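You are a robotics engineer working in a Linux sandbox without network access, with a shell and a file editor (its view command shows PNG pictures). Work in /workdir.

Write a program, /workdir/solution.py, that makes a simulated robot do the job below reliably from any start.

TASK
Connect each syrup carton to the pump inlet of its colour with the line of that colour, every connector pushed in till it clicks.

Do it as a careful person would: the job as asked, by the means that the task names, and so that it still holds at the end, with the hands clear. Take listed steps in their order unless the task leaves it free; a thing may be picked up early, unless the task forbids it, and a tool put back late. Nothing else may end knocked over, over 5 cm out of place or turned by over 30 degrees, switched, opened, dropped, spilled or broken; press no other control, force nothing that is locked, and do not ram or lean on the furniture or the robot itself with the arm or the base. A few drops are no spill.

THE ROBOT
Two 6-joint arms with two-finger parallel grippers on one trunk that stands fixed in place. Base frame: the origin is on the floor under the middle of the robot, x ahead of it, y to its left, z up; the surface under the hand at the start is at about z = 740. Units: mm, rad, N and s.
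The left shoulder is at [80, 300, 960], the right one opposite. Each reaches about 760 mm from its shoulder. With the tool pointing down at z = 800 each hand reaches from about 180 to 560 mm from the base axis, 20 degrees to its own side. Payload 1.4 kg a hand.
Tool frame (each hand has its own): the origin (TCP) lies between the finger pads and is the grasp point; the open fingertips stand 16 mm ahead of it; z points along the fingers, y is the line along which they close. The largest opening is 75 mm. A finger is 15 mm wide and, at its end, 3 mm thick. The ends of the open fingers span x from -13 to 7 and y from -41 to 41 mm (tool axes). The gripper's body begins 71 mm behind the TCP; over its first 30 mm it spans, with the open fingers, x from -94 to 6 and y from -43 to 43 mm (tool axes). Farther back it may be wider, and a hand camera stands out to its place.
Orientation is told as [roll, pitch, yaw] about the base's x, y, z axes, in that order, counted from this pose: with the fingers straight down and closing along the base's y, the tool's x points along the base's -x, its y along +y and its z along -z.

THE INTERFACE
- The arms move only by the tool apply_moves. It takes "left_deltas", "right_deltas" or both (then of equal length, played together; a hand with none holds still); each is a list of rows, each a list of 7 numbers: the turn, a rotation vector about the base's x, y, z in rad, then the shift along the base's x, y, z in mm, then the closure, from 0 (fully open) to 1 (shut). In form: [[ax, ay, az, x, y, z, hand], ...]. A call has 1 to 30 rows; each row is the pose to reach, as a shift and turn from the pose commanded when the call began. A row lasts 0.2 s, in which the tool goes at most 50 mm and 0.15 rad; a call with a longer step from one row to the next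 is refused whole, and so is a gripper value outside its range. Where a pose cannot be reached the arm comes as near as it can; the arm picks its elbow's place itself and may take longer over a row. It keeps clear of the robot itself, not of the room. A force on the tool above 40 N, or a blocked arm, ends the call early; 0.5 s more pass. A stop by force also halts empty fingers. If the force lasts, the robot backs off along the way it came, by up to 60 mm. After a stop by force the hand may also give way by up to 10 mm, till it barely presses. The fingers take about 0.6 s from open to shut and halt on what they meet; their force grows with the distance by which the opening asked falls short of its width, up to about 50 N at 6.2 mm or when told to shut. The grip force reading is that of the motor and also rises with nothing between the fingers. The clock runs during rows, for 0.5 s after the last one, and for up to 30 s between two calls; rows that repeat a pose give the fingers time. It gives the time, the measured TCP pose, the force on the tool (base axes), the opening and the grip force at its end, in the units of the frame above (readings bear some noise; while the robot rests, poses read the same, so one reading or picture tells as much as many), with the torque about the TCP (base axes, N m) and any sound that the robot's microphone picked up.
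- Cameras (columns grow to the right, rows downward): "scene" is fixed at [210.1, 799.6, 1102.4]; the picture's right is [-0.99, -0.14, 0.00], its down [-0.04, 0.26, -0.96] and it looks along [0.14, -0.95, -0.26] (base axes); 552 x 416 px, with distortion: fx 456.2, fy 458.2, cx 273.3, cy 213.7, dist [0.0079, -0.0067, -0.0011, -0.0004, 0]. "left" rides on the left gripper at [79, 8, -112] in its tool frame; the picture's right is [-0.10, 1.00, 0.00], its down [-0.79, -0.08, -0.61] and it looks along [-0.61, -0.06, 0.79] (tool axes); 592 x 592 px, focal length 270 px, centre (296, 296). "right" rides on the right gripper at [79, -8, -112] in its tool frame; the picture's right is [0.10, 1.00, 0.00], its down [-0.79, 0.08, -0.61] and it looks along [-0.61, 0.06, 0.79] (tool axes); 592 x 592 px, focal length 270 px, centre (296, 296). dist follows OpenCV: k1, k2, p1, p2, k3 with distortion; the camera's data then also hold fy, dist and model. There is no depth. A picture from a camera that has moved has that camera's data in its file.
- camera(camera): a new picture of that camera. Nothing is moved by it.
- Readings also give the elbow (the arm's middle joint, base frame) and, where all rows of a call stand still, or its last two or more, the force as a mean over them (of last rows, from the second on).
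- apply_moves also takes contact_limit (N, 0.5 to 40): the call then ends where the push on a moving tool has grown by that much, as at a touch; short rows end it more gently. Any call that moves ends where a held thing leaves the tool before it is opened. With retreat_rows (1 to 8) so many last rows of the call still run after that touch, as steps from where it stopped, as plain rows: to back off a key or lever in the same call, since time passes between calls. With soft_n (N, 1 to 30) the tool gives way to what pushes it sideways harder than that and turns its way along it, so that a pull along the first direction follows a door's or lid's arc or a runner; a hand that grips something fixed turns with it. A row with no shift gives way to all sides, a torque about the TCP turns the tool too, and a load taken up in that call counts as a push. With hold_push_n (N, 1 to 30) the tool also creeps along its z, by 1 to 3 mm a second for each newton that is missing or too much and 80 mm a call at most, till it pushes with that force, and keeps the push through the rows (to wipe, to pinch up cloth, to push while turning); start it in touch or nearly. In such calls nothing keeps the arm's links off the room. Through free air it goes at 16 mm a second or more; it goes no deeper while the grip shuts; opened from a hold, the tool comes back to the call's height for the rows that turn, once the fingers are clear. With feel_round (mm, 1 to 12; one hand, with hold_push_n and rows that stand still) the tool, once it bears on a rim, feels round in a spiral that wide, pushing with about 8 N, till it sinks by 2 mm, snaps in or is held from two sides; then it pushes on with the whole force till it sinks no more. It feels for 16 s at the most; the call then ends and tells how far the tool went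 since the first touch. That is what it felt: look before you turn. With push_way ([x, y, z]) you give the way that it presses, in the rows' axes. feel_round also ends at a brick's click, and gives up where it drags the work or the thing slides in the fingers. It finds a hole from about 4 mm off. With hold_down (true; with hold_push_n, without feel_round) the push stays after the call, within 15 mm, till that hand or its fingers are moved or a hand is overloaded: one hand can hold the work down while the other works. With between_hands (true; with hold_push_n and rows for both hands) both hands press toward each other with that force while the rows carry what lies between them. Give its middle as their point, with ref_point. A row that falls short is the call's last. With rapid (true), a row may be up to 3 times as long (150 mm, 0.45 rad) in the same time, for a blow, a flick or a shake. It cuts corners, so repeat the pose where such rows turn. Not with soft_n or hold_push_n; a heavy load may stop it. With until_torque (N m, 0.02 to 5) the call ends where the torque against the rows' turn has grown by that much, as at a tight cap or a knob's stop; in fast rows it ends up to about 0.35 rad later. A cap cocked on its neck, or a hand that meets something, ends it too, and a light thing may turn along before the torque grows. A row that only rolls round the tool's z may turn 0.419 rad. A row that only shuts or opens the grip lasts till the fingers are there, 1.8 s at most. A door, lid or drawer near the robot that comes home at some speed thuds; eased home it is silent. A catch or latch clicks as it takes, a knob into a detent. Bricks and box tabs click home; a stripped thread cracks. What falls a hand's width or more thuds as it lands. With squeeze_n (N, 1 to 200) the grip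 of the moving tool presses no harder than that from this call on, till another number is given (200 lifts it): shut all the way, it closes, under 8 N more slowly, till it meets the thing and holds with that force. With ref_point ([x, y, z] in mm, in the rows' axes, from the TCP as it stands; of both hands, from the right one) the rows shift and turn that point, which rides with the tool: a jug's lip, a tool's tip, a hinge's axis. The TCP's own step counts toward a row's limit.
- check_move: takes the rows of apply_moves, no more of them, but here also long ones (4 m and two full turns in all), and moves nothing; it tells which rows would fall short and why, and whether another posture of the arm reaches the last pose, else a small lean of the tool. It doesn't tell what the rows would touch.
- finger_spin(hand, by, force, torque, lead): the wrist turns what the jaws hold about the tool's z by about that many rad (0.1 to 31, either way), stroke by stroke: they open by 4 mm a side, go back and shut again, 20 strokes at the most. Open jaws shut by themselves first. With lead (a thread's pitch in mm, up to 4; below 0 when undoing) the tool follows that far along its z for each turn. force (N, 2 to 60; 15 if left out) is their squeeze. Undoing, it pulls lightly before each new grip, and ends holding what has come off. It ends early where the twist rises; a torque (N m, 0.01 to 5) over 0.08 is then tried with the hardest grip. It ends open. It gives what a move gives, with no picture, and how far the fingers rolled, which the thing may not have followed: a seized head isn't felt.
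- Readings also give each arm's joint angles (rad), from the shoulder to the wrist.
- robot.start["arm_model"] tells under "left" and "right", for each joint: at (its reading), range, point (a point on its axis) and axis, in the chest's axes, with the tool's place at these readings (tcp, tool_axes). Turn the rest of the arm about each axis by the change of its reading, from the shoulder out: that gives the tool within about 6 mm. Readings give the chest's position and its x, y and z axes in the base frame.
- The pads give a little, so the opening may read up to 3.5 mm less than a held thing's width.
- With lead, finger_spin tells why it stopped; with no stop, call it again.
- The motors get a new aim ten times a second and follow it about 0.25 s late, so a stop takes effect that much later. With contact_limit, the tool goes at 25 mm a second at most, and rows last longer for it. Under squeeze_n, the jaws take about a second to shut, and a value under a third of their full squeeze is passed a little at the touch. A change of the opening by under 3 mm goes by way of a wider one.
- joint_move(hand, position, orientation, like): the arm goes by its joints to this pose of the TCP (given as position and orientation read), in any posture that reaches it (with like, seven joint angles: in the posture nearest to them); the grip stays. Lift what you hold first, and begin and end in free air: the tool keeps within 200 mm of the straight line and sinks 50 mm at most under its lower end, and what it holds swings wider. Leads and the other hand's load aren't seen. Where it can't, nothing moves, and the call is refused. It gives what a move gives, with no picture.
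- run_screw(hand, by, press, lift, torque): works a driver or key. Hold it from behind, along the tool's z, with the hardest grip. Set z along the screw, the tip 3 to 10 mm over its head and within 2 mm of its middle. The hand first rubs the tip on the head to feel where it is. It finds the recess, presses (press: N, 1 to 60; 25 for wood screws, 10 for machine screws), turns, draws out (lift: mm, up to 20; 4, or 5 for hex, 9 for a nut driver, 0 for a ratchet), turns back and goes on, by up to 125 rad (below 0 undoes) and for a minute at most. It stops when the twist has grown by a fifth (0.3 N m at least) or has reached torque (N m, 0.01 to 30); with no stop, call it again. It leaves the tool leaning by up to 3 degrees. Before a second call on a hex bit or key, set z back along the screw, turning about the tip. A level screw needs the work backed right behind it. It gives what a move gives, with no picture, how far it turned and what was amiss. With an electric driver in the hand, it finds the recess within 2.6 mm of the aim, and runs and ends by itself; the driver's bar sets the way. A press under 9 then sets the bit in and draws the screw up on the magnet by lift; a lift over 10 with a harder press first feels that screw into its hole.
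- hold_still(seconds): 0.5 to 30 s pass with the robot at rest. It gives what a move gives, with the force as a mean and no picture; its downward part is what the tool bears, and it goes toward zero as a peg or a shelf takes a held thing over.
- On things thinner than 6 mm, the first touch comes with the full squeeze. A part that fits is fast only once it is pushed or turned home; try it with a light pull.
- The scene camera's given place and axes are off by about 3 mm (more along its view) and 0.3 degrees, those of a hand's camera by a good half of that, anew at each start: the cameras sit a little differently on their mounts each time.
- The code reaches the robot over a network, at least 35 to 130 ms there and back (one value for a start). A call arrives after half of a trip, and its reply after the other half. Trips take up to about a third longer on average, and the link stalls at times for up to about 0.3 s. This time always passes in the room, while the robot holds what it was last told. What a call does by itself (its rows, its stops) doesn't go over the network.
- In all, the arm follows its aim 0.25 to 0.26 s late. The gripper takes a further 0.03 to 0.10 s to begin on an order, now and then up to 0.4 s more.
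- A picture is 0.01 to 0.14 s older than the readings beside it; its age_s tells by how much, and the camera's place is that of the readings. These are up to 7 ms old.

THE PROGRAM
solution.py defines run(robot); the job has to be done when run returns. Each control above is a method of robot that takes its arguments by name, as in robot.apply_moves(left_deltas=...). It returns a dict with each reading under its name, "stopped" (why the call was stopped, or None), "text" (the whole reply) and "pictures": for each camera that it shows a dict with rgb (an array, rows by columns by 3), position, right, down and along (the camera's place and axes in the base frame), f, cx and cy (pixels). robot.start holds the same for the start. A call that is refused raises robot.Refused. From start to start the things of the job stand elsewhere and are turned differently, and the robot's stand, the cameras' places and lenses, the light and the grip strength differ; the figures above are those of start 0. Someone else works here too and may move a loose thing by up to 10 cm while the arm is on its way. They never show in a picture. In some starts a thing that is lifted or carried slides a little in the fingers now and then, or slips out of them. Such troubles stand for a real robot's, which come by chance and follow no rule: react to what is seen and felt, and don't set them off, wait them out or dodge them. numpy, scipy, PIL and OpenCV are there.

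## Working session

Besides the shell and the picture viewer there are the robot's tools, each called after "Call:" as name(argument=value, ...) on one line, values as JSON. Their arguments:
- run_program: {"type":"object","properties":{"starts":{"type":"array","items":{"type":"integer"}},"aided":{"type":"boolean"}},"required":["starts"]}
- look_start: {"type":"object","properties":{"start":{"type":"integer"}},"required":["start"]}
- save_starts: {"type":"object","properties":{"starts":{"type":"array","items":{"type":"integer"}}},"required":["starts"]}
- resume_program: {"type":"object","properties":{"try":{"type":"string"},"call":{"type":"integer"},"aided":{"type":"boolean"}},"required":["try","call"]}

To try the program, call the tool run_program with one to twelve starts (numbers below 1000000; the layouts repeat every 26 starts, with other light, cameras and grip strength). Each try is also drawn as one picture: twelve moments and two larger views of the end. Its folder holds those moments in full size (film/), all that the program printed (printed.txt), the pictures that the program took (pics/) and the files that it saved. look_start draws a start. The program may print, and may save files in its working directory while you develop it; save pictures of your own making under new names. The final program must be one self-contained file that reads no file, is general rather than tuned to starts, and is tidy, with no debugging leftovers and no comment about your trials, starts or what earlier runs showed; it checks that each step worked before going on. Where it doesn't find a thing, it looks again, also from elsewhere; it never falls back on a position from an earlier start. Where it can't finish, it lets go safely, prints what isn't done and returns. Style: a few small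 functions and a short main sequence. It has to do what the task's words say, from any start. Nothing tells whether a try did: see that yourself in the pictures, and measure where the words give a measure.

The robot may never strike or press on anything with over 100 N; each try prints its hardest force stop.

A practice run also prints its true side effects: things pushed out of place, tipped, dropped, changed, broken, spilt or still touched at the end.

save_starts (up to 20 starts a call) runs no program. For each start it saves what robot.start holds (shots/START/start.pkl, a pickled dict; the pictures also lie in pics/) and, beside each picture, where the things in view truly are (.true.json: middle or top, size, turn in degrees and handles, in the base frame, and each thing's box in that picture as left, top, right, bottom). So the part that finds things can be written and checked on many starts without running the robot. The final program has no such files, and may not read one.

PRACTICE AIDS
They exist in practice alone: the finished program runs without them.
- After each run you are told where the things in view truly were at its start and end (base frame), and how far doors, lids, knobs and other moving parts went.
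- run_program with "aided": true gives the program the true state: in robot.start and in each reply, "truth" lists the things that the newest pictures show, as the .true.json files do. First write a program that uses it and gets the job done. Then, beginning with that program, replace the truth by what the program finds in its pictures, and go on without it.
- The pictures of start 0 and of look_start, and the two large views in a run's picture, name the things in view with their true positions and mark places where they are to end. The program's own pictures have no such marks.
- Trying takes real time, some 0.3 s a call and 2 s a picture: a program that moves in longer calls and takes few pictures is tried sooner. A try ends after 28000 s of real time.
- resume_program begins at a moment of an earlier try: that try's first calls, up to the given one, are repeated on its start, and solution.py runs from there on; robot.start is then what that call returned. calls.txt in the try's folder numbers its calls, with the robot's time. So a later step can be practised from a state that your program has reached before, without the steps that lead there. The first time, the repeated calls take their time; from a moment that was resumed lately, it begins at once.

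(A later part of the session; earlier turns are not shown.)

```bash
cd /workdir; cat dev/p3_job.py
```

```text
# ---------------------------------------------------------------- looking about

GAP = 36.0                      # opening with which a connector is taken and let go
CARRY = TABLE + 100             # height at which a held connector clears the plugged ones
HANG = TABLE + 390              # height at which a line hangs clear of the counter
AHEAD = np.array([1.0, 0.0, 0.0])
HAND = np.array([[x, side * y, z] for side in (-1, 1)       # corners of the fingers, the gripper's body and its camera
                 for x, y, z in ((-13, 22, 16), (-94, 43, -71), (-94, 43, -101), (105, 35, -112))])


def far_end(key):
    """The port at the other end of the line."""
    return key[0], 'pump' if key[1] == 'carton' else 'carton'


def span(world, key):
    """How far a port is to the left of its far end."""
    return world.port(key).p[1] - world.port(far_end(key)).p[1]


def front(world, y=None):
    """The x of the foremost face, near y or anywhere."""
    ports = [world.port(key) for key in PORTS[4:] if world.sightings[key]]
    return min([world.face()] + [port.p[0] - 50 * abs(np.sin(port.heading)) for port in ports
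                                 if y is None or abs(port.p[1] - y) < 55])


def drawn_back(world, pose, height):
    """The pose at a safe height and distance from the cartons and the pump."""
    reach = max(pose.points(HAND)[:, 0]) + 45 - front(world)
    return pose.shifted([-max(reach, 0), 0, max(height - pose.p[2], 0)])


def travel(arm, goal):
    """Moves the empty hand over the lines."""
    start = arm.pose
    if np.linalg.norm((goal - start)[:3]) > 15:
        stops = [drawn_back(arm.world, pose, TABLE + 130) for pose in (start, goal)]
        arm.go(*[stop for stop, end in zip(stops, (start, goal)) if np.linalg.norm(stop.p - end.p) > 5], goal)


def park(arm):
    travel(arm, Pose([300, arm.sign * 400, 1000], hand_axes(0, 0.3)))


def call_up(arms, arm):
    """Clears the way for one arm."""
    for other in arms:
        if other is not arm and not other.held:
            park(other)
    return arm


def nearest(arms, y):
    """The free arm that is nearest to y, with the way cleared for it."""
    return call_up(arms, max((arm for arm in arms if not arm.held), key=lambda arm: arm.sign * y))


def look_from(arm, x, y, z=TABLE + 150, tilt=0.5):
    """Looks from about that place, without stretching the arm far across."""
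    x = max(min(x, front(arm.world) - 95), 315)
    heading = 0.5 * np.arctan2(y - arm.sign * 300, 500)
    y = arm.sign * max(arm.sign * y, 300 - np.sqrt(485 ** 2 - (x - 80) ** 2))
    travel(arm, Pose([x, y, z], hand_axes(heading, tilt)))
    return arm.look()


def survey(arms):
    """Finds the ports, and with them how each arm's readings are off."""
    world = arms[0].world
    for arm in arms:
        call_up(arms, arm)
        for x, y, z, heading, tilt in ((330, 230, 950, 0, 0.45), (350, -20, 880, 0.3, 0.65), (380, 150, 830, -0.3, TILT)):
            arm.go(Pose([x, arm.sign * y, z], hand_axes(arm.sign * heading, tilt)))
            arm.look()
    for y in (300, -300, 100, -100, 420, -420, 200, -200, 0):
        if not all(world.sightings.values()):
            look_from(nearest(arms, y), 380, y, TABLE + 120, 0.65)
    log('ports', [(key[0][:3] + key[1][0], world.port(key).p[:2].round().tolist(), round(np.degrees(world.port(key).heading)), world.sightings[key]) for key in PORTS])  #D
    if not all(world.sightings.values()):
        raise Setback('not all the ports were found')


def loose_ends(view, colour, world):
    """The loose connectors of a colour in a picture, each with a mark for how well it was seen."""
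    found = find_connectors(view, colour, world.face())
    log('  found', colour, [(c.p[:2].round().tolist(), round(np.degrees(c.heading)), round(float(q), 2)) for c, q in found])  #D
    return [(pose, quality - max(0, np.linalg.norm(pose.p - view.pose.p) - 270) / 300) for pose, quality in found
            if pose.p[0] < front(world, pose.p[1]) - 7 and abs(pose.p[1] - world.middle()) < 440]


def find_ends(arms, colour):
    """Finds the loose connectors of a line; gives them from right to left."""
    world = arms[0].world
    wanted, y = 2 - sum(key[0] == colour for key in world.plugged), world.lines.get(colour, world.middle())
    seen, spot, closer = [], (world.face() - 130, y), 0
    shifts = [-90, 90, -220, 220, -380, 380, -540, 540]
    while spot:
        seen += loose_ends(look_from(nearest(arms, spot[1]), *spot), colour, world)
        ends = []
        for pose, mark in sorted(seen, key=lambda item: -item[1]):
            if len(ends) < wanted and all(np.linalg.norm(pose.p - other.p) > 16 for other, _ in ends):
                ends.append((pose, mark))
        if ends and min(mark for _, mark in ends) < 0.7 and closer < 2:
            doubtful = min(ends, key=lambda item: item[1])[0]
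            spot, closer = (doubtful.p[0] - 25, doubtful.p[1] + (25, -45)[closer]), closer + 1
        elif len(ends) < wanted and shifts and (not ends or len(shifts) > 4):
            spot = (345, np.clip(y + shifts.pop(0), -480, 480))
        else:
            spot = None
    if not ends:
        raise DeadEnd(f'no loose {colour} connector was found')
    world.lines[colour] = np.mean([pose.p[1] for pose, _ in ends])
    left = level(np.clip(np.mean([pose.heading for pose, _ in ends]), -0.8, 0.8))[:, 1]
    return sorted((pose for pose, _ in ends), key=lambda pose: pose.points([-90, 0, 0]) @ left)


def inspect(arms):
    """Looks at all the ports; one that shows its open mouth is not plugged."""
    world = arms[0].world
    for group in np.split(np.argsort([world.port(key).p[1] for key in PORTS]), [2, 6]):
        y = np.mean([world.port(PORTS[k]).p[1] for k in group])
        arm = nearest(arms, y)
        arm.closure = 0.0
        view = look_from(arm, world.face() - 130, y, TABLE + 170)
        for key in (PORTS[k] for k in group):
            if find_hole(view, world.port(key), key[0]):
                log('OPEN', key)  #D
                world.plugged.discard(key)


# ---------------------------------------------------------------- handling the cartons and the lines

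def square(arms, key):
    """Slides a carton that stands forward or askew back against the rail, which takes the push of plugging."""
    world, hand = arms[0].world, Pose([-21, 0, 15], hand_axes(0, 0.95))
    for _ in range(2):
        port = world.port(key)
        if port.p[0] > world.face() - 4 and abs(port.heading) < 0.04:
            return
        arm = nearest(arms, port.p[1])
        arm.closure = 0.25
        home = Pose([world.face(), port.p[1] + 70 * np.sin(port.heading), PORT_Z], NEUTRAL)
        travel(arm, (port @ hand).shifted(-30 * AHEAD))
        arm.go((port @ hand).shifted(-3 * AHEAD), step=10, learn=False)
        path = between(port @ hand, (home @ hand).shifted(3 * AHEAD), 4)
        forces = [8] + [15] * len(path) + [17, 19, 19, 19, 19, 6, 6]
        arm.press([port @ hand] + path + path[-1:] * 7, np.outer(forces, AHEAD), np.array([-10, 0, 16]))
        log('  squared', dg(arm.pose - home @ hand), state(arm))  #D
        world.place(key, home)
        arm.go(arm.pose.shifted(-30 * AHEAD), step=15, learn=False)
        look_from(arm, world.face() - 110, home.p[1], TABLE + 130, 0.6)
        log('square', key, port.p[:2] - [world.face(), 0], round(np.degrees(port.heading), 1), '->', world.port(key).p[:2] - [world.face(), 0], round(np.degrees(world.port(key).heading), 1), [(t['centre'], t['yaw'] + 90) for t in arm.robot.truth or [] if 'carton' in t['name'] and abs(t['centre'][1] - home.p[1]) < 40])  #D


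def grasp_pose(connector, up, stance=None):
    """The hand's pose that has the fingertips beside a connector on the counter, or so far above that."""
    heading, tilt = stance or (connector.heading, TILT)
    ahead, below = 21.5 * np.sin(tilt), 16 * np.cos(tilt) + max(7 * np.sin(tilt), -13 * np.sin(tilt)) + 1.2
    place = connector.p - level(heading)[:, 0] * ahead
    return Pose([*place[:2], TABLE + below + up], hand_axes(heading, tilt))


def can_stand(arm, pose):
    """Whether the hand can come down to a pose, clear of the cartons, the pump and what stands beside the counter."""
    world = arm.world
    return (all(x < front(world, y) - 6 and (z > TABLE + 45 or abs(y - world.middle()) < 385) for x, y, z in pose.points(HAND))
            and all(arm.room(pose.shifted(UP * up)) > 0.06 for up in (0, 60)))


def carry(arm, *poses):
    """Moves a held connector stage by stage; goes back a stage and gives up if its line is caught."""
    for pose in poses:
        for stage in between(arm.pose, pose, 110, 1.0):
            before = arm.pose
            if np.linalg.norm((stage - before)[:3]) > 10:
                arm.go(stage, step=25)
                log('   carry', (arm.pose.p - stage.p), stage.p)  #D
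            if np.linalg.norm(arm.pose.p - stage.p) > 20:
                arm.go(before, step=25)
                raise Setback(f'the {arm.colour} line is caught')


def detour(world, connector):
    """How far to the side the hand must come down, so as to slide in under a plugged hose and not straddle it."""
    gaps = [world.port(key).p[1] - connector.p[1] for key in world.plugged]
    gap = min(gaps, key=abs, default=np.inf)
    if abs(gap) > 50:
        return np.zeros(3)
    return np.array([0, gap + 56 * np.sign(-90 * np.sin(connector.heading) * (abs(gap) < 22) - gap), 0])


def stances(connector):
    """Headings and tilts of the hand for taking a connector, best first; the closing fingers turn it to the hand."""
    own = connector.heading
    usual = own - np.clip(own - np.clip(own, -0.25, 0.25), -0.2, 0.2)
    straight, either = own - np.clip(own, -0.5, 0.5), wrap(2 * own) / 2
    return [(usual, TILT), (usual, 0.5), (usual, 0.25), (either, 0.0), (either, -0.3), (straight, TILT), (straight, 0.5)]


def pick(arm, connector, colour, stance):
    """Takes a connector up from the counter."""
    arm.closure, aside = 1 - GAP / 75, detour(arm.world, connector)
    travel(arm, grasp_pose(connector, 60, stance).shifted(aside))
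    closer, quality = fit_connector([arm.look()], colour, connector, np.array([6, 6, 1.0, 0.1, 0.04, 0.15]))
    log('  prefit', closer.p - connector.p, round(np.degrees(closer.heading - connector.heading)), round(quality, 2))  #D
    if quality < 0.25:
        raise Setback(f'the {colour} connector is not where it was seen')
    if quality > 0.6:
        connector = closer
    low, near, down = (grasp_pose(connector, up, stance) for up in (24, 5, -1))
    if aside.any():
        log('  slid in', aside)  #D
        arm.go(low.shifted(aside), step=12)
        arm.touch_down(down, arm.bear(low, near))
        log('  under', dg(arm.pose - down), arm.reading('contact_force'))  #D
        if arm.pose.p[2] > down.p[2] + 6 or np.linalg.norm(arm.reading('contact_force')) > 13:
            arm.world.knocked.add(min(arm.world.plugged, key=lambda key: abs(arm.world.port(key).p[1] - down.p[1])))
    else:
        arm.settle(low, -UP, 2.2)
        arm.touch_down(down)
    arm.grip(0)
    tool = arm.pose
    log('  shut', dg(tool - grasp_pose(connector, 0, stance)), state(arm))  #D
    if not 13.5 < arm.reading('opening') < 19 or tool.p[2] > down.p[2] + 7:
        arm.grip(GAP)
        arm.go(low, low.shifted(aside), low.shifted(aside + UP * 40), step=20)
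        raise Setback(f'the {colour} connector was not gripped')
    skew = np.arctan2(-tool.R[0, 1], tool.R[1, 1]) - connector.heading
    axes = level(connector.heading + wrap(2 * skew) / 2)
    place = tool.p + axes[:, 0] * ((connector.p - tool.p) @ axes[:, 0])
    arm.held, arm.colour = tool.inverse() @ Pose([*place[:2], TABLE + FLAT], axes), colour
    arm.entry = place[1] + aside[1]
    low = low.shifted(-12 * AHEAD * (connector.p[0] > front(arm.world) - 45))
    arm.go(low.shifted(-10 * UP), low.shifted(aside), drawn_back(arm.world, low.shifted(aside), CARRY), step=15)


def let_go(arm):
    arm.held = None
    arm.grip(GAP)
    tool = arm.pose
    arm.go(tool.shifted(UP * 20 - 18 * tool.R[:, 2]), drawn_back(arm.world, tool, CARRY + 20), step=20)


def put_down(arm, y):
    """Lays the held connector on the counter at y, pointing as nearly at the ports as the arm allows."""
    heading, y = (arm.pose @ arm.held).heading, arm.world.middle() + np.clip(y - arm.world.middle(), -310, 310)
    tools = [Pose([front(arm.world) - back, y, TABLE + FLAT], level(share * heading)) @ arm.held.inverse()
             for share in (0, 0.3, 0.6, 1) for back in (80, 110, 150)]
    tool = next((tool for tool in tools if can_stand(arm, tool)), tools[0])
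    arm.go(drawn_back(arm.world, arm.pose, CARRY), tool.shifted(UP * 70), tool.shifted(UP * 20), step=30)
    arm.touch_down(tool)
    arm.world.lines[arm.colour] = y
    let_go(arm)


def grasps(arms, connector, y):
    """The free arms and the stances with which a connector can be taken, best first for going on to y."""
    free = sorted((arm for arm in arms if not arm.held), key=lambda arm: -arm.sign * (y + connector.p[1]))
    choices = [(arm, stance) for stance in stances(connector) for arm in free if can_stand(arm, grasp_pose(connector, 0, stance))]
    if not choices:
        raise DeadEnd('a connector is out of reach')
    return choices


def end_for(world, key, ends):
    """Which of a line's loose connectors goes to a port, so that the line does not cross itself."""
    return ends[-1 if span(world, key) > 0 else 0]


def fetch(arms, key, ends=None, by=None):
    """Picks up the connector for a port, by an arm that reaches both; lays it better first if none does."""
    world = arms[0].world
    for _ in range(4):
        connector = end_for(world, key, ends or find_ends(arms, key[0]))
        square(arms, key)
        port, ends = world.port(key), None
        choices = grasps(arms, connector, port.p[1])
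        fit = [(arm, stance) for arm, stance in choices
               if stance[1] == TILT and by in (None, arm) and arm.room(Pose(port.points([-20, 0, 9]), hand_axes(0))) > 0.15]
        arm, stance = (fit or choices)[0]
        log('fetch', key, arm.side, np.degrees(stance).round(), bool(fit), connector.p - [world.face(), world.middle(), 0], round(np.degrees(connector.heading)))  #D
        pick(call_up(arms, arm), connector, key[0], stance)
        if fit:
            return arm
        put_down(arm, connector.p[1] + np.clip(port.p[1] - connector.p[1], -60, 60) * (stance[1] == TILT))
    raise Setback(f'the {key[0]} connector could not be laid within reach')


def hang(arm, y):
    """Lifts the held line clear of the counter and takes it to y."""
    start = arm.pose.p[1]
    stops = ((start, TABLE + 210), (arm.sign * max(arm.sign * start, 50), HANG), (y, HANG))
    arm.go(*[Pose([410, y, z], hand_axes(0)) for y, z in stops], step=25)


def land(arm, free, held):
    """Lowers a hanging line so that its free end comes to lie at one y; the hand ends at the other."""
    x, y = front(arm.world), free + 45 * np.sign(held - free)
    arm.go(Pose([x - 20, y, HANG], hand_axes(0)), step=20)
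    stops = ((x - 20, y, HANG - 60), (x - 50, (y + held) / 2, TABLE + 220), (x - 105, held, TABLE + 120))
    arm.go(*[Pose(stop, hand_axes(0)) for stop in stops], step=25)
    arm.world.lines[arm.colour] = free


# ---------------------------------------------------------------- plugging in

# Where the tip is aimed in turn, in mm toward the arm's own side and up: on touching, it slides the other way.
SPOTS = [(0.0, 0.7), (0.0, -1.0), (1.5, 2.2), (-2.0, 1.0), (0.0, -3.0), (0.0, 5.0)]
# The ever harder pushes: force in N, and how far the connector is waggled, in rad.
PUSHES = [(19, 0.0), (27, 0.0), (30, 0.035), (33, 0.05)]


def tip_in(arm, port):
    """The place of the held connector's tip in a port's axes."""
    return (port.inverse() @ arm.pose @ arm.held).points([TIP, 0, 0])


def presenting(arm, port, tip, skew=0.0):
    """The hand's pose that has the connector in line with a port, its tip at that place in the port's axes."""
    tilt = np.arctan2(arm.held.R[2, 0], -arm.held.R[2, 2])
    excess = tilt - np.clip(tilt, TILT - 0.03, TILT + 0.04)
    return port @ Pose(tip, turn([0, excess, skew])) @ Pose([-TIP, 0, 0], NEUTRAL) @ arm.held.inverse()


def look_at_held(arm):
    """Takes a picture and notes how the connector now sits in the fingers."""
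    view = arm.look()
    connector, clarity = fit_held(view, view.tool @ arm.held)
    log('  held', dg(connector - view.tool @ arm.held), round(clarity, 2), [d['key'][0][:3] + d['key'][1][0] for d in view.discs])  #D
    if clarity > 0.5:
        arm.held = view.tool.inverse() @ connector


def sight_port(arm, key):
    """Carries the connector before its port and looks at the mouth through the fingers; gives the port's pose."""
    world = arm.world
    long, second = abs(span(world, key)) > 200, far_end(key) in world.plugged
    side = np.sign(span(world, key)) * (1 if long and not second else -1)
    way = CARRY + 50 * (long and second and abs(arm.entry - world.port(key).p[1]) > 150)
    for aside, height in ((45, CARRY), (60, CARRY), (20, CARRY + 40)):
        over = presenting(arm, world.port(key), [-40, side * aside, 0])
        if abs(over.p[1] - arm.pose.p[1]) > 70:
            carry(arm, drawn_back(world, arm.pose, way), drawn_back(world, over, way))
        carry(arm, drawn_back(world, over, height))
        look_at_held(arm)
        port = world.port(key)
        peek = presenting(arm, port, [-28, -2.5 * arm.sign, -14])
        arm.go(drawn_back(world, peek, CARRY), peek.shifted(-8 * port.R[:, 0]), step=20)
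        if arm.settle(peek, port.R[:, 0], 3) > 8:
            raise Setback(f'the {arm.colour} line holds the hand back')
        view = arm.look()
        port = find_hole(view, world.port(key), key[0])
        log('  hole', port and port.p - world.port(key).p, world.port(key).p, round(np.degrees(world.port(key).heading), 1))  #D
        if port:
            return arm.pose @ view.tool.inverse() @ port
    raise Setback(f'the {key[0]} port of the {key[1]} was not seen')


def advance(arm, port, aim):
    """Moves the tip straight ahead till something holds it; gives how deep it then is."""
    for depth in (3, 7, 11, 15):
        arm.follow(arm.route(presenting(arm, port, [depth, *aim]), step=2.5), learn=False)
        log('  at face', tip_in(arm, port))  #D
        if tip_in(arm, port)[0] < depth - 2:
            return tip_in(arm, port)[0]
    arm.go(presenting(arm, port, [-15, *aim]), step=8, learn=False)
    raise Setback(f'the {arm.colour} connector does not reach its port')


def touch_port(arm, port, spot):
    """Sets the tip lightly against the port; a touch that comes early tells that the connector stands farther out."""
    aim = [(arm.sign * 300 - port.p[1]) / 300 + arm.sign * (spot[0] + 0.4), spot[1]]
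    for _ in range(2):
        miss = arm.settle(presenting(arm, port, [-7, *aim]), port.R[:, 0], 1.0)
        depth = tip_in(arm, port)[0]
        if depth > -10:
            if miss > 7:
                break
            depth = advance(arm, port, aim)
            if depth > -5:
                return
        log('EARLY', depth)  #D
        arm.held = arm.held @ Pose(-depth * AHEAD, NEUTRAL)
        arm.go(presenting(arm, port, [-15, *aim]), step=8, learn=False)
    raise Setback(f'the {arm.colour} line holds the hand back')


def push(arm, port, forces, lead, waggle=0.0):
    """Pushes the tip along a port with one force after the other; gives how far it went."""
    start = tip_in(arm, port)
    poses = [presenting(arm, port, start + lead * AHEAD, waggle * (force > 20) * (-1) ** (k // 2)) for k, force in enumerate(forces)]
    forces = [port.R @ [force, 0, 0.005 * force * max(force - 18, 0)] for force in forces]
    arm.press(poses, forces, arm.held.points([TIP, 0, 0]))
    log('  push', round(max(np.array(forces)[:, 0])), tip_in(arm, port), dg(arm.pose - presenting(arm, port, [0, 0, 0]))[3:], arm.reading('contact_force'))  #D
    return tip_in(arm, port)[0] - start[0]


def push_home(arm, port, inside=False):
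    """Pushes ever harder till the connector clicks; gives up early if the tip has not sunk in."""
    arm.clicked, sunk = False, 0.0
    for force, waggle in PUSHES:
        sunk += push(arm, port, [force - 10, force - 5] + [force] * (7 if waggle else 4) + [8, 7], 2.5, waggle)
        if arm.clicked or (force > 20 and sunk < 5.5 and not inside):
            break
    push(arm, port, (0, 0), -2)
    return arm.clicked


def withdraw(arm, port):
    """Draws the tip back too lightly to drag a carton along; tells whether it came free."""
    for _ in range(4):
        push(arm, port, (-3, -5, -5, -5), -4)
        if tip_in(arm, port)[0] < -6:
            arm.go(presenting(arm, port, [min(tip_in(arm, port)[0] - 8, -15), 0, 0]), step=8, learn=False)
            return True
    return False


def reseat(arm, port, depth):
    """Takes a fresh hold of a connector that sticks so deep in its port, and pushes it home."""
    arm.held, arm.clicked = None, False
    arm.grip(GAP - 6)
    connector = port @ Pose([depth - 1 - TIP, 0, 0], NEUTRAL)
    pose = grasp_pose(connector, PORT_Z - TABLE - FLAT - 1)
    arm.settle(pose, port.R[:, 0], 1.5)
    arm.grip(0)
    log('RESEAT', depth, dg(arm.pose - pose), state(arm))  #D
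    if arm.reading('opening') > 13.5:
        arm.held = arm.pose.inverse() @ connector
        push_home(arm, port, inside=True)


def leave(arm, key):
    """Lets go of a connector in its port and notes whether it has clicked."""
    world = arm.world
    world.plugged.add(key)
    world.jammed = world.jammed - {key} if arm.clicked else world.jammed | {key}
    let_go(arm)
    log('PLUGGED', key, arm.clicked, arm.reply['t'], tru(arm.robot, key[0] + ' connector'))  #D


def plug(arm, key):
    """Pushes the held connector into its port till it clicks, and lets go."""
    world = arm.world
    for spot in SPOTS:
        port = sight_port(arm, key)
        touch_port(arm, port, spot)
        if not push_home(arm, port):
            log('MISS', key, tru(arm.robot, key[0] + ' connector'))  #D
            if withdraw(arm, port):
                continue
        depth = tip_in(arm, port)[0]
        world.place(key, port.shifted(port.R[:, 0] * (depth - (13 if arm.clicked else 7))))
        world.lines[key[0]] = port.p[1] - 90 * np.sign(span(world, key))
        for _ in range(2):
            if not arm.clicked:
                reseat(arm, port, depth)
        return leave(arm, key)
    raise Setback(f'the {key[0]} connector did not go into the {key[1]}')


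# ---------------------------------------------------------------- the job

def attempt(arms, step, tries=4):
    """Runs a step; after a setback lays down what it has picked up and begins afresh."""
    free = [arm for arm in arms if not arm.held]
    for _ in range(tries):
        try:
            return step()
        except Setback as setback:
            print(setback)
            log('SETBACK', setback)  #D
            for arm in free:
                if arm.held:
                    release(arm)
            if isinstance(setback, DeadEnd):
                return


def release(arm):
    """Lays down the connector, if the hand still has it."""
    try:
        if arm.reading('opening') >= 10:
            tethered = any(colour == arm.colour for colour, _ in arm.world.plugged)
            put_down(arm, arm.entry if tethered else arm.pose.p[1])
    except Setback as setback:
        print(setback)
    if arm.held:
        let_go(arm)


def connect(arms, key):
    if key not in arms[0].world.plugged:
        attempt(arms, lambda: plug(fetch(arms, key), key))


def connect_outer(arms, key):
    """Plugs an outer carton; its line is first drawn outward from among the others if it lies far in."""
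    world = arms[0].world
    y, out = world.port(key).p[1], np.sign(span(world, key))
    ends = find_ends(arms, key[0])
    log('outer', key, [(end.p[:2] - [world.face(), world.middle()], round(np.degrees(end.heading))) for end in ends])  #D
    arm = fetch(arms, key, ends)
    if min(out * (end.p[1] - y) for end in ends) < -90:
        carry(arm, Pose([front(world) - 75, y + out * 85, CARRY], hand_axes(0)))
        log('dragged', tru(arm.robot, key[0] + ' connector'))  #D
    plug(arm, key)


def lay_aside(arms, key, inner):
    """Hooks an outer line's free tip behind the inner carton's corner, or it would spring in under the inner line."""
    world = arms[0].world
    out = np.sign(span(world, key))
    corner = world.port(inner) @ Pose([0, out * CARTON / 2, TABLE + FLAT - PORT_Z], NEUTRAL)
    for _ in range(2):
        ends = find_ends(arms, key[0])
        x, y, _ = ends[0].p - corner.p
        log('aside', key, round(x), round(out * y), round(np.degrees(ends[0].heading)))  #D
        if x > -95 and out * y > -12:
            return
        arm = fetch(arms, far_end(key), ends, arms[int(out < 0)])
        above, before, *hooked = (presenting(arm, corner, [x, out * y, z])
                                  for x, y, z in ((-40, 12, 60), (-10, 11, 5), (5, 11, 5), (6, 1, 4), (6, 1, -1)))
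        carry(arm, above)
        arm.settle(before, AHEAD, 2)
        arm.go(*hooked[:-1], step=3, learn=False)
        arm.touch_down(hooked[-1])
        log('  hooked', tip_in(arm, corner), tru(arm.robot, key[0] + ' connector'))  #D
        world.lines[key[0]] = corner.p[1]
        let_go(arm)
        log('  left', tru(arm.robot, key[0] + ' connector'))  #D


def connect_inner(arms, key):
    """Plugs in both ends of the line of a carton next to the pump."""
    world = arms[0].world
    outer = max(PORTS[4:], key=lambda other: world.port(other).p[1] * span(world, key))
    if outer in world.plugged and not world.plugged & {key, far_end(outer)}:
        attempt(arms, lambda: lay_aside(arms, outer, key))
    connect(arms, key)
    connect(arms, far_end(key))


def swap_order(arms, keys):
    """Which of two lines is lifted: one that needs both arms to get at, else the one that lies on top."""
    world, ranks = arms[0].world, {}
    view = look_from(nearest(arms, world.middle()), world.face() - 170, world.middle(), TABLE + 230, 0.35)
    for key, other in (keys, keys[::-1]):
        connector = end_for(world, key, find_ends(arms, key[0]))
        easy = can_stand(arms[int(span(world, key) < 0)], grasp_pose(connector, 0, stances(connector)[0]))
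        cuts = [pieces(view, key[0], other[0], connector.points([-back, 0, 0]), reach) for back, reach in ((45, 55), (110, 130))]
        ranks[key] = easy, sum(max(count, 1) for count in cuts)
        log('rank', key, easy, cuts)  #D
    return sorted(keys, key=ranks.get)


def swap(arms, keys):
    """Two lines lie before each other's cartons: one hangs in a hand while the other is plugged in."""
    world = arms[0].world
    if world.plugged & set(keys):
        return
    lifted, dragged = swap_order(arms, keys)
    out = np.sign(span(world, lifted))
    arm = fetch(arms, lifted, by=arms[int(out < 0)])
    hang(arm, world.middle() + out * 275)
    log('hang', state(arm))  #D
    connect_inner(arms, dragged)
    land(call_up(arms, arm), world.middle(), world.middle() + out * 90)
    log('landed', tru(arm.robot, lifted[0] + ' connector'))  #D
    put_down(arm, world.middle() + out * 90)


def connect_all(arms):
    """The outer cartons first, then the inner lines, and last the outer lines over them to the pump."""
    world = arms[0].world
    cartons = sorted(PORTS[4:], key=lambda key: world.port(key).p[1])
    outer, inner = cartons[::-3], cartons[1:3] if world.middle() < 0 else cartons[2:0:-1]
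    world.lines = {key[0]: world.middle() + y for key, y in zip(cartons, (-240, 80, -70, 230))}
    for key in cartons[::-1]:
        square(arms, key)
    for key in outer[::-1]:
        attempt(arms, lambda: connect_outer(arms, key))
    save('s1', arms)  #D
    attempt(arms, lambda: swap(arms, inner))
    for key in inner:
        connect_inner(arms, key)
    save('s2', arms)  #D
    for key in outer:
        connect(arms, far_end(key))


def mend(arms, key):
    """Goes back to a connector that sticks in its port without having clicked, or that may have worked loose."""
    world = arms[0].world
    port, jammed = world.port(key), key in world.jammed
    arm = nearest(arms, port.p[1])
    arm.closure, arm.colour = 1 - GAP / 75, key[0]
    travel(arm, grasp_pose(port @ Pose([-35, 0, 0], NEUTRAL), 80))
    reseat(arm, port, 7 if jammed else 10)
    arm.clicked |= not jammed
    world.knocked.discard(key)
    leave(arm, key)


def run(robot):
    robot = Rec(robot)  #D
    world = Map()
    arms = [Arm(robot, side, world) for side in ('left', 'right')]
    arms[0].partner, arms[1].partner = arms[::-1]
    try:
        survey(arms)
        connect_all(arms)
        for _ in range(2):
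            inspect(arms)
            if len(world.plugged - world.jammed - world.knocked) == len(PORTS):
                break
            for key in PORTS[::-1]:
                if key in world.plugged & (world.jammed | world.knocked):
                    attempt(arms, lambda: mend(arms, key))
                connect(arms, key)
    except (Setback, robot.Refused) as setback:
        print(setback)
    for arm in arms:
        if arm.held:
            release(arm)
        park(arm)
    missing = [f'{colour} line to the {owner}' for colour, owner in PORTS if (colour, owner) not in world.plugged - world.jammed]
    print('Not done: ' + ', '.join(missing) if missing else 'All eight connectors clicked in.')
```

```bash
cd /workdir; cat dev/p1_see.py
```

```text
"""Connects each syrup carton to the pump inlet of its colour with the line of that colour."""
import re

import cv2
import numpy as np
from scipy.optimize import least_squares
from scipy.spatial.transform import Rotation

# Sizes of the things, in mm.
TABLE = 740.0
PORT_Z = TABLE + 50
CARTON = 100.0                  # width of a carton
DISC = 21.0                     # radius of the coloured disc round a port
HOLE = 5.0                      # radius of its mouth
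FLAT = 8.5                      # half width of a connector's octagonal body
HALF = 15.0                     # half length of that body
TIP = 26.0                      # from the body's middle to the end of the metal tip
TAIL = 27.0                     # from the body's middle to the end of the hose ferrule

# Hue range, least saturation, and RGB weights that set the colour off from card and counter.
COLOURS = {
    'red': ((-14, 10), 0.45, (1.0, -1.85, 0.85)),
    'orange': ((12, 29.5), 0.5, (1.0, -1.5, 0.5)),
    'yellow': ((42, 62), 0.5, (-1.1, 2.1, -1.0)),
    'green': ((85, 145), 0.3, (-1.0, 1.0, 0.0)),
}
PORTS = [(colour, owner) for owner in ('pump', 'carton') for colour in COLOURS]
DOWN = np.diag([-1.0, 1.0, -1.0])
UP = np.array([0.0, 0.0, 1.0])
NEUTRAL = np.eye(3)
ANGLES = np.arange(48) * np.pi / 24
CORNERS = np.array([[x, np.cos(a), np.sin(a)] for x in (-1, 1) for a in (np.arange(8) + 0.5) * np.pi / 4])
BODY = CORNERS * [HALF, FLAT * 1.08, FLAT * 1.08]
FERRULE = CORNERS * [(TAIL - HALF) / 2 + 3, 6.2, 6.2] - [(TAIL + HALF) / 2 + 3, 0, 0]
NOSE = CORNERS * [(TIP - HALF) / 2, 5.0, 5.0] + [(TIP + HALF) / 2, 0, 0]


# ---------------------------------------------------------------- geometry

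def turn(vector):
    return Rotation.from_rotvec(vector).as_matrix()


def rotvec(matrix):
    return Rotation.from_matrix(matrix).as_rotvec()


def level(heading):
    return turn(UP * heading)


def wrap(angle):
    return (angle + np.pi) % (2 * np.pi) - np.pi


class Pose:
    """A place p and axes R."""

    def __init__(self, p, R):
        self.p, self.R = np.array(p, float), np.array(R, float)

    def __matmul__(self, other):
        return Pose(self.p + self.R @ other.p, self.R @ other.R)

    def __sub__(self, other):
        return np.r_[self.p - other.p, rotvec(self.R @ other.R.T)]

    def __add__(self, twist):
        return Pose(self.p + twist[:3], turn(twist[3:]) @ self.R)

    def inverse(self):
        return Pose(-self.R.T @ self.p, self.R.T)

    def shifted(self, shift):
        return Pose(self.p + shift, self.R)

    def points(self, local):
        return np.asarray(local) @ self.R.T + self.p

    @property
    def heading(self):
        """Direction of the x axis over the counter."""
        return np.arctan2(-self.R[0, 1], self.R[1, 1]) if abs(self.R[2, 0]) > 0.95 else np.arctan2(self.R[1, 0], self.R[0, 0])


def camera_pose(picture):
    axes = np.array([picture['right'], picture['down'], picture['along']]).T
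    return Pose(picture['position'], Rotation.from_matrix(axes).as_matrix())


# ---------------------------------------------------------------- pictures

def hue_sat_value(rgb):
    hsv = cv2.cvtColor(np.asarray(rgb, np.float32).reshape(1, -1, 3), cv2.COLOR_RGB2HSV).reshape(np.shape(rgb))
    return (hsv[..., 0] + 60) % 360 - 60, hsv[..., 1], hsv[..., 2]


def has_colour(rgb, colour):
    hue, sat, value = hue_sat_value(rgb)
    (low, high), least, _ = COLOURS[colour]
    if colour == 'orange':
        high = np.where(sat > 0.7, 38, high)
    return (hue > low) & (hue < high) & (sat > least) & (value > 0.08)


class View:
    """A hand camera's picture, white-balanced on the counter, and the place it was taken from."""

    def __init__(self, picture, pose, white=None):
        self.pose, self.f = pose, picture['f']
        self.centre = np.array([picture['cx'], picture['cy']]) - 0.5
        self.image = cv2.GaussianBlur(picture['rgb'].astype(np.float32), (0, 0), 0.6)
        self.white = self.counter_colour() if white is None else white
        self.image = (self.image / self.white).astype(np.float32)

    def counter_colour(self):
        rgb = self.at([370, 0, TABLE] + grid((6, 6, 0), (16, 41, 0)))
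        rgb = rgb[(rgb.min(1) > 0.5 * rgb.max(1)) & (rgb.min(1) > 40) & (rgb.max(1) < 248)]
        if len(rgb) < 20:
            return np.full(3, 200.0)
        return np.median(rgb[rgb.sum(1) >= np.median(rgb.sum(1))], 0)

    def project(self, points):
        local = (np.asarray(points) - self.pose.p) @ self.pose.R
        return local[..., :2] / np.maximum(local[..., 2:], 1) * self.f + self.centre

    def rays(self, pixels):
        """Sight lines in the camera's axes, scaled to unit depth."""
        pixels = np.asarray(pixels, float)
        return np.concatenate([(pixels - self.centre) / self.f, np.ones(pixels.shape[:-1] + (1,))], -1)

    def hit(self, pixels, point, normal):
        """Where the pixels' sight lines meet a plane."""
        rays = self.rays(pixels) @ self.pose.R.T
        return self.pose.p + rays * (((point - self.pose.p) @ normal) / (rays @ normal))[..., None]

    def depth(self, points):
        return (np.asarray(points) - self.pose.p) @ self.pose.R[:, 2]

    def sample(self, pixels):
        pixels = np.asarray(pixels, np.float32)
        rows = pixels.reshape(-1, pixels.shape[-2] if pixels.ndim > 2 else 1, 2)
        return cv2.remap(self.image, rows, None, cv2.INTER_LINEAR).reshape(pixels.shape[:-1] + (3,))

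    def at(self, points):
        return self.sample(self.project(points))

    def edges(self, pixels, normals, reach, colour):
        """Where the colour ends along each outward normal: the pixels, which were found, and what lies beyond."""
        steps = np.arange(-reach - 3, reach + 3.01, 0.5)
        rgb = self.sample(pixels[:, None] + normals[:, None] * steps[:, None])
        score, inside = rgb @ np.array(COLOURS[colour][2]), has_colour(rgb, colour)
        drop = score[:, 4:-8] + score[:, 5:-7] - score[:, 7:-5] - score[:, 8:-4]
        ends = inside[:, 1:-11] & ~inside[:, 12:]
        row, best = np.arange(len(pixels)), np.clip(np.argmax(drop * ends, 1), 2, drop.shape[1] - 3)
        near = np.maximum(np.stack([drop[row, best + k] for k in range(-2, 3)], 1), 0)
        found = ends[row, best] & (near[:, 2] >= 0.95 * near.max(1)) & (near[:, 2] > 0.02)
        weight = np.maximum(near - 0.5 * near[:, 2:3], 0) + 1e-9
        offset = steps[best + 6] + 0.5 * (weight @ np.arange(-2, 3)) / weight.sum(1)
        return pixels + normals * offset[:, None], found, rgb[row, best + 12]


def ring(port, radius):
    return port.points(np.stack([0 * ANGLES, np.cos(ANGLES), np.sin(ANGLES)], 1) * np.reshape(radius, (-1, 1)))


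def hole_candidates(view, face):
    """Points on the plane x = face that look like a colourless spot in a coloured ring."""
    y, z = np.meshgrid(np.arange(-560, 560, 1.0), np.arange(PORT_Z - 60, PORT_Z + 60, 1.0))
    points = np.stack([np.full_like(y, face), y, z], -1)
    flat = view.at(points)
    chroma = flat.max(2) - flat.min(2)
    core, soft = cv2.GaussianBlur(chroma, (0, 0), 1.2), cv2.GaussianBlur(chroma, (0, 0), 1.8)
    shifts = np.round(11 * np.stack([np.sin(ANGLES[::4]), np.cos(ANGLES[::4])], 1)).astype(int)
    around = np.sort([np.roll(soft, tuple(shift), (0, 1)) for shift in shifts], 0)[2]
    score = (around - core) / (around + 0.05)
    return points[(score == cv2.dilate(score, np.ones((15, 15)))) & (score > 0.25) & (around > 0.1)]


def fit_disc(view, port, colour, reach=8):
    """Fits an ellipse to a port's disc; gives the sight lines to its middle and rim, or None if it is partly hidden."""
    def radius(shape, angle):
        return shape[2] + shape[3] * np.cos(2 * angle) + shape[4] * np.sin(2 * angle)

    def misfit(shape):
        offset = rim - shape[:2]
        return np.r_[np.hypot(*offset.T) - radius(shape, np.arctan2(offset[:, 1], offset[:, 0])),
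                     0.3 * shape[3:], 0.05 * shape[:2]]

    shape = np.array([0, 0, DISC, 0, 0.0])
    for search, tolerance in ((reach, 0.8), (3, 0.3)):
        middle = Pose(port.points([0, *shape[:2]]), port.R)
        pixels = view.project(ring(middle, radius(shape, ANGLES)))
        normals = view.project(ring(middle, radius(shape, ANGLES) + 1)) - pixels
        scale = np.linalg.norm(normals, axis=1)
        pixels, found, beyond = view.edges(pixels, normals / scale[:, None], max(2, round(search * scale.mean())), colour)
        found &= beyond.max(1) > 0.17
        if found.sum() < 36:
            return None
        rim = port.inverse().points(view.hit(pixels[found], port.p, port.R[:, 0]))[:, 1:]
        shape = least_squares(misfit, shape, loss='cauchy', f_scale=tolerance).x
    good = np.abs(misfit(shape)[:-4]) * scale.mean() < 0.6
    if good.sum() < 45 or not 14 < shape[2] < 30 or np.hypot(*shape[3:]) > 0.2 * shape[2]:
        return None
    middle = port.points([0, *shape[:2]])
    owner = 'pump' if np.median(hue_sat_value(beyond[found])[1]) < 0.25 else 'carton'
    return {'key': (colour, owner), 'middle': view.rays(view.project(middle)), 'rim': view.rays(pixels[found][good]),
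            'place': view.pose.p + (middle - view.pose.p) * DISC / shape[2], 'offset': np.hypot(*shape[:2])}


def find_discs(view, face):
    """The free ports in a picture, at most one for each colour and owner."""
    discs = {}
    for point in hole_candidates(view, face):
        port = Pose(point, NEUTRAL)
        around, hole = view.at(ring(port, 11)), view.at(point)
        for colour in COLOURS:
            if has_colour(around, colour).mean() < 0.65 or hole.max() > 0.9 * np.median(around.max(1)):
                continue
            disc = fit_disc(view, port, colour)
            if disc and disc['offset'] < 2.5 and len(disc['rim']) > len(discs.get(disc['key'], {'rim': []})['rim']):
                discs[disc['key']] = disc
    return list(discs.values())


def grid(steps, counts):
    """All combinations of up to so many steps to either side."""
    axes = [np.arange(-count, count + 1) * step for step, count in zip(steps, counts)]
    return np.stack(np.meshgrid(*axes), -1).reshape(-1, len(axes))


def find_hole(view, port, colour):
    """The port shifted along its face to where its mouth is seen close by, or None."""
    shifts = grid((0, 0.25, 0.25), (0, 24, 24)) @ port.R.T
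    inner, outer = (view.at(ring(port, HOLE + step)[::2] + shifts[:, None]) for step in (-1.0, 1.0))
    contrast = np.ptp(outer, axis=2) - np.ptp(inner, axis=2)
    best = np.argmax(np.sqrt(np.maximum(contrast, 0)).mean(1))
    found = port.shifted(shifts[best])
    around, within = view.at(ring(found, HOLE + 2)), view.at(ring(found, HOLE - 2.5))
    clear = has_colour(around, colour) & (np.ptp(within, axis=1) < 0.4 * np.ptp(around, axis=1))
    return found if clear.mean() > 0.65 else None


def outline(view, connector):
    """Points on the visible outline of a connector's body, in its own axes, and their normals in the picture."""
    pixels = view.project(connector.points(BODY))
    hull = cv2.convexHull(pixels.astype(np.float32), returnPoints=False)[:, 0]
    points, normals = [], []
    for a, b in zip(hull, np.roll(hull, -1)):
        side = pixels[b] - pixels[a]
        length = np.linalg.norm(side)
        shares = np.arange(0.5, min(12, int(length / 2.5))) / max(1, min(12, int(length / 2.5)))
        points += [BODY[a] + (BODY[b] - BODY[a]) * (0.1 + 0.8 * share) for share in shares]
        normals += [np.array([side[1], -side[0]]) / (length + 1e-9)] * len(shares)
    if not points:
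        return np.zeros((0, 3)), np.zeros((0, 2))
    nearer = FERRULE if (view.pose.p - connector.p) @ connector.R[:, 0] < 0 else NOSE
    cover = cv2.convexHull(view.project(connector.points(nearer)).astype(np.float32))
    clear = [cv2.pointPolygonTest(cover, (float(u), float(v)), False) < 0 for u, v in view.project(connector.points(points))]
    return np.array(points)[clear], np.array(normals)[clear]


def fit_connector(views, colour, guess, spread, reaches=(5, 2.5, 1.5), darkest=0.0):
    """Fits a connector's pose to its outline; spread is the guess's doubt along and about its own axes.

    Gives the pose and the share of the outline that agrees with it."""
    def moved(change):
        return guess @ Pose(change[:3], turn(change[3:]))

    def misfit(change):
        pose = moved(change)
        return np.concatenate([((view.project(pose.points(points)) - pixels) * normals).sum(1) / 0.7
                               for view, points, pixels, normals in seen])

    def cost(change):
        error = misfit(change)
        return np.r_[np.sign(error) * soft * np.sqrt(np.log1p((error / soft) ** 2)), change / spread]

    change = np.zeros(6)
    for reach in reaches:
        pose, seen, total = moved(change), [], 0
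        for view in views:
            points, normals = outline(view, pose)
            if len(points):
                search = max(2, round(reach * view.f / max(view.depth(pose.p), 40)))
                pixels, found, beyond = view.edges(view.project(pose.points(points)), normals, search, colour)
                found &= beyond.max(1) > darkest
                seen.append((view, points[found], pixels[found], normals[found]))
                total += len(points)
        if sum(len(part[1]) for part in seen) < 8:
            return pose, 0.0
        soft = max(0.8, 0.6 * reach)
        change = least_squares(cost, change, x_scale=spread).x
    return moved(change), (np.abs(misfit(change)) < 1.5).sum() / total


def octagon(x, radius, faces):
    """Points along some sides of a connector's cross-section at x, and their outward normals."""
    normals = np.array([[[0, np.sin(k * np.pi / 4), np.cos(k * np.pi / 4)]] * 5 for k in faces])
    along = np.cross(normals, [1, 0, 0]) * np.linspace(-0.33, 0.33, 5)[:, None]
    return [x, 0, 0] + radius * (normals + along), normals


def fit_held(view, guess):
    """Finds the connector between the fingers, seen from behind; gives its pose and how clear its edges are."""
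    points, normals = map(np.vstack, zip(octagon(0, FLAT - 0.2, range(8)), octagon(2 * HALF, FLAT - 0.2, range(-1, 2)),
                                         octagon(HALF - TAIL, 4.1, range(-2, 3))))
    probes = np.stack([points - 0.6 * normals, points + 0.6 * normals])
    rear, best = guess @ Pose([-HALF, 0, 0], NEUTRAL), np.zeros(3)
    for steps, counts in (((0.5, 0.5, 0.035), (7, 16, 6)), ((0.15, 0.15, 0.008), (4, 4, 5))):
        changes = best + grid(steps, counts)        # sideways, up, nose down
        shifts = np.pad(changes[:, :2], ((0, 0), (1, 0)))[:, None, None, None]
        places = rear.points(np.einsum('cij,wskj->cwski', turn(changes[:, 2:] * [0, 1, 0]), probes) + shifts)
        light = np.log(view.at(places.reshape(len(changes), -1, 3)) + 0.06).reshape(places.shape)
        edges = np.tanh(1.6 * np.linalg.norm(np.median(light[:, 0] - light[:, 1], 2), axis=2))
        back, ahead = view.project(places[:, 0, [0, 9], 2])[..., 1].T
        edges[(ahead - back) * view.depth(rear.p) / view.f < 2.2, 8:11] = 0.3     # the rear edge must not count twice
        clarity = edges.mean(1)
        winner = np.argmax(clarity - 0.02 * np.linalg.norm(changes / [3, 2, 0.035], axis=1))
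        best = changes[winner]
    return rear @ Pose([0, *best[:2]], turn([0, best[2], 0])) @ Pose([HALF, 0, 0], NEUTRAL), clarity[winner]


def hose_behind(view, connector, colour):
    """How much more a hose shows behind the ferrule than ahead of the tip, from -1 to 1."""
    def share(sign):
        spots = [[[sign * (TAIL + x), y, 0] for y in (-5, -2.5, 0, 2.5, 5)] for x in (3, 6, 9, 12)]
        return has_colour(view.at(connector.points(spots)), colour).any(1).mean()
    return share(-1) - share(1)


def shape_score(view, connector, colour):
    """How well a connector so placed explains the colour's patch."""
    points, normals = outline(view, connector)
    if len(points) < 4:
        return 0.0
    pixels, margin = view.project(connector.points(points)), 2.5 * view.f / view.depth(connector.p)
    inner, outer = view.sample(pixels - normals * margin), view.sample(pixels + normals * margin)
    ferrule = view.at(connector.points([[-HALF - 7, 0, 3], [-HALF - 9, 0, 3]]))
    return (has_colour(inner, colour).mean() - has_colour(outer, colour).mean()
            - 0.1 * has_colour(ferrule, colour).mean() + 0.15 * hose_behind(view, connector, colour))


def find_connectors(view, colour, face):
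    """The connectors of a colour that lie on the counter short of x = face, as (pose, quality)."""
    mask = cv2.morphologyEx(has_colour(view.image, colour).astype(np.uint8), cv2.MORPH_CLOSE, np.ones((3, 3)))
    width = cv2.GaussianBlur(cv2.distanceTransform(np.pad(mask, 1), cv2.DIST_L2, 5)[1:-1, 1:-1], (0, 0), 1.0)
    rows, columns = np.nonzero((width == cv2.dilate(width, np.ones((7, 7)))) & (width > 2.2))
    places = view.hit(np.stack([columns, rows], 1), UP * (TABLE + FLAT), UP)
    depths = view.depth(places)
    radii = width[rows, columns] * depths / view.f
    found = []
    for k in np.argsort(-radii):
        if not (5 < radii[k] < 14 and 50 < depths[k] < 520 and 150 < places[k, 0] < face - 5):
            continue
        if any(np.linalg.norm(places[k] - pose.p) < 16 for pose, _ in found):
            continue
        guesses = [Pose(places[k], level(a)) @ Pose([along, 0, 0], NEUTRAL) for a in ANGLES[::2] for along in (-5, 0, 5)]
        guess = max(guesses, key=lambda pose: shape_score(view, pose, colour))
        pose, quality = fit_connector([view], colour, guess, np.array([6, 6, 1.0, 0.1, 0.04, 0.3]))
        hose = hose_behind(view, pose, colour)
        if hose + 0.3 * np.cos(pose.heading) < 0:
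            pose = Pose(pose.p, pose.R @ level(np.pi))
        if quality > 0.5 and all(np.linalg.norm(pose.p - other.p) > 14 for other, _ in found):
            found.append((pose, quality - 0.3 * (abs(hose) < 0.3)))
    return found


def pieces(view, colour, other, middle, reach):
    """Into how many pieces a line is cut by another that lies over it, on the counter round a point."""
    rgb = view.at([*middle[:2], TABLE + 4] + grid((1, 1, 0), (reach, reach, 0)).reshape(2 * reach + 1, -1, 3))
    own, foreign = (cv2.morphologyEx(has_colour(rgb, name).astype(np.uint8), cv2.MORPH_OPEN, np.ones((2, 2)))
                    for name in (colour, other))
    _, labels, stats, _ = cv2.connectedComponentsWithStats(own)
    met = np.unique(labels[(cv2.dilate(foreign, np.ones((9, 9))) & own) > 0])
    return int((stats[met, cv2.CC_STAT_AREA] > 40).sum())


# ---------------------------------------------------------------- arm model and map of the ports

JOINTS = [0, 1, 3, 4, 5, 6]
FAULTS = 21


class Chain:
    """An arm's kinematics, from the model that the robot gives."""

    def __init__(self, start, side):
        model, chest = start['arm_model'][side], np.array(start['chest position'])
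        self.home = np.array(model['at'])[JOINTS]
        self.limits = np.array(model['range'])[JOINTS]
        self.limits[2, 0] = 0.45    # keeps the elbow bent
        self.pivots = np.array(model['point'])[JOINTS] + chest
        axes = np.array(model['axis'])[JOINTS]
        self.axes = axes / np.linalg.norm(axes, axis=1)[:, None]
        self.tool = Pose(model['tcp'] + chest, Rotation.from_matrix(np.array(model['tool_axes']).T).as_matrix())

    def forward(self, joints):
        """The tool's pose and the Jacobian."""
        link, pivots, axes = Pose(np.zeros(3), NEUTRAL), [], []
        for pivot, axis, R in zip(self.pivots, self.axes, turn(self.axes * (joints - self.home)[:, None])):
            pivots.append(link.points(pivot))
            axes.append(link.R @ axis)
            link = link @ Pose(pivot - R @ pivot, R)
        tool = link @ self.tool
        return tool, np.vstack([np.cross(axes, tool.p - np.array(pivots)).T, np.transpose(axes)])

    def solve(self, pose, joints):
        for _ in range(40):
            tool, jacobian = self.forward(joints)
            step = np.linalg.lstsq(jacobian, pose - tool, rcond=None)[0]
            joints = joints + step / max(1.0, np.abs(step).max() / 0.3)
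            if np.abs(step).max() < 1e-5:
                break
        return joints

    def faults(self, joints):
        """How the tool is displaced by a typical amount of each fault: joint offsets, sag, base and camera mount."""
        tool, jacobian = self.forward(joints)
        zero, unit = np.zeros((3, 3)), np.eye(3)
        return np.hstack([0.035 * jacobian, (jacobian * jacobian[2] / 400 * 0.02)[:, 1:4],
                          7 * np.vstack([unit, zero]), 0.012 * np.vstack([np.cross(unit, tool.p - self.pivots[0]).T, unit]),
                          2 * np.vstack([tool.R, zero]), 0.004 * np.vstack([zero, tool.R])])


class Map:
    """A Kalman filter over both arms' faults and each port's x, y and heading."""

    JITTER = np.array([0.6, 0.6, 0.6, 0.003, 0.003, 0.003])

    def __init__(self):
        size = 2 * FAULTS + 3 * len(PORTS)
        self.mean, self.cov, self.sightings = np.zeros(size), np.eye(size), dict.fromkeys(PORTS, 0)
        self.plugged, self.jammed = set(), set()    # the ports that hold a connector, and those of them that gave no click
        self.knocked = set()                        # those whose connector a finger has leant on
        self.lines = {}                             # the y about which each line's loose ends lie
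        for key in PORTS:
            self.loosen(key, 80)
        inlets = [self.slot(key).start for key in PORTS if key[1] == 'pump']
        self.cov[np.ix_(inlets, inlets)] = 80.0 ** 2 + 0.01 * np.eye(len(inlets))

    @staticmethod
    def slot(key):
        if key in PORTS:
            return slice(2 * FAULTS + 3 * PORTS.index(key), 2 * FAULTS + 3 * PORTS.index(key) + 3)
        return slice(0, FAULTS) if key == 'left' else slice(FAULTS, 2 * FAULTS)

    def loosen(self, key, doubt):
        """Allows for a port having moved by about so many mm."""
        slot = self.slot(key)
        self.cov[slot], self.cov[:, slot] = 0, 0
        self.cov[slot, slot] = np.diag([doubt, doubt, 0.1 if key[1] == 'carton' else 1e-4]) ** 2

    def port(self, key, state=None):
        """A port's mouth, with its x axis pointing inward."""
        x, y, heading = (self.mean if state is None else state)[self.slot(key)]
        return Pose([x, y, PORT_Z], level(heading))

    def face(self):
        """The x of the pump's front."""
        return self.port(PORTS[0]).p[0] if any(self.sightings[key] for key in PORTS[:4]) else 505.0

    def middle(self):
        """The y of the pump's middle."""
        return np.mean([self.port(key).p[1] for key in PORTS[:4]])

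    def place(self, key, port):
        """Notes where a carton's port has got to."""
        if key[1] == 'carton':
            self.loosen(key, 3)
            self.mean[self.slot(key)] = *port.p[:2], port.heading

    def misfit(self, disc, camera, port):
        """The errors of a disc's middle and of its rim, in units of their noise."""
        local = camera.inverse() @ port
        middle, rim = disc['middle'], disc['rim']
        reach = local.p @ local.R[:, 0]
        spokes = rim * (reach / (rim @ local.R[:, 0]))[:, None] - middle * reach / (middle @ local.R[:, 0])
        return np.r_[(local.p[:2] / local.p[2] - middle[:2]) / 0.0012,
                     (np.linalg.norm(spokes, axis=1) - DISC) / local.p[2] / 0.003]

    def update(self, side, faults, tool, mount, discs):
        """Learns from the discs seen with the tool read at that pose; gives the camera's true pose."""
        for disc in discs:
            if not self.sightings[disc['key']]:
                inlet = disc['key'][1] == 'pump'
                if inlet and not any(self.sightings[key] for key in PORTS[:4]):
                    self.mean[[self.slot(key).start for key in PORTS[:4]]] = disc['place'][0]
                self.mean[self.slot(disc['key'])][inlet:2] = disc['place'][inlet:2]
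            self.sightings[disc['key']] += 1
        size = len(self.mean)
        to_twist = np.zeros((6, size + 6))
        to_twist[:, self.slot(side)], to_twist[:, size:] = faults, np.diag(self.JITTER)
        prior, weight = np.r_[self.mean, np.zeros(6)], np.eye(size + 6)
        weight[:size, :size] = np.linalg.inv(self.cov)
        state = prior.copy()
        for _ in range(4):
            normal, gradient = weight.copy(), weight @ (state - prior)
            for disc in discs:
                error, slope = self.linearise(disc, tool, mount, to_twist, state)
                normal += slope.T @ slope
                gradient += slope.T @ error
            state -= np.linalg.solve(normal, gradient)
        self.mean, self.cov = state[:size], np.linalg.inv(normal)[:size, :size]
        return (tool + to_twist @ state) @ mount

    def linearise(self, disc, tool, mount, to_twist, state):
        def error(values):
            return self.misfit(disc, (tool + values[:6]) @ mount, Pose([*values[6:8], PORT_Z], level(values[8])))

        lift = np.vstack([to_twist, np.eye(len(state))[self.slot(disc['key'])]])
        values = lift @ state
        base = error(values)
        return base, np.transpose([(error(values + step) - base) / 1e-4 for step in 1e-4 * np.eye(9)]) @ lift

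    def surprise(self, disc, side, faults, tool, mount):
        """By how many standard deviations a disc is off its expected place in the picture."""
        size = len(self.mean)
        to_twist = np.zeros((6, size))
        to_twist[:, self.slot(side)] = faults
        error, slope = self.linearise(disc, tool, mount, to_twist, self.mean)
        error, slope = np.r_[error[:2], error[2:].mean()], np.vstack([slope[:2], slope[2:].mean(0)])
        doubt = slope @ self.cov @ slope.T + np.diag([16.0, 16.0, 0.2])
        return np.sqrt(error @ np.linalg.solve(doubt, error))

    def observe(self, side, faults, tool, mount, discs):
        """Sorts out false discs, notices moved cartons and ports that have lost their connector, then updates."""
        kept, calibrated = [], np.trace(self.cov[self.slot(side), self.slot(side)]) < 18
        for disc in discs:
            key = disc['key']
            if abs(disc['place'][2] - PORT_Z) > (12 if calibrated else 45):
                continue
            if self.sightings[key] and self.surprise(disc, side, faults, tool, mount) > 4:
                if key[1] == 'pump':
                    continue
                self.sightings[key] = 0
                self.loosen(key, 80)
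            self.plugged.discard(key)
            kept.append(disc)
        return self.update(side, faults, tool, mount, kept)
```

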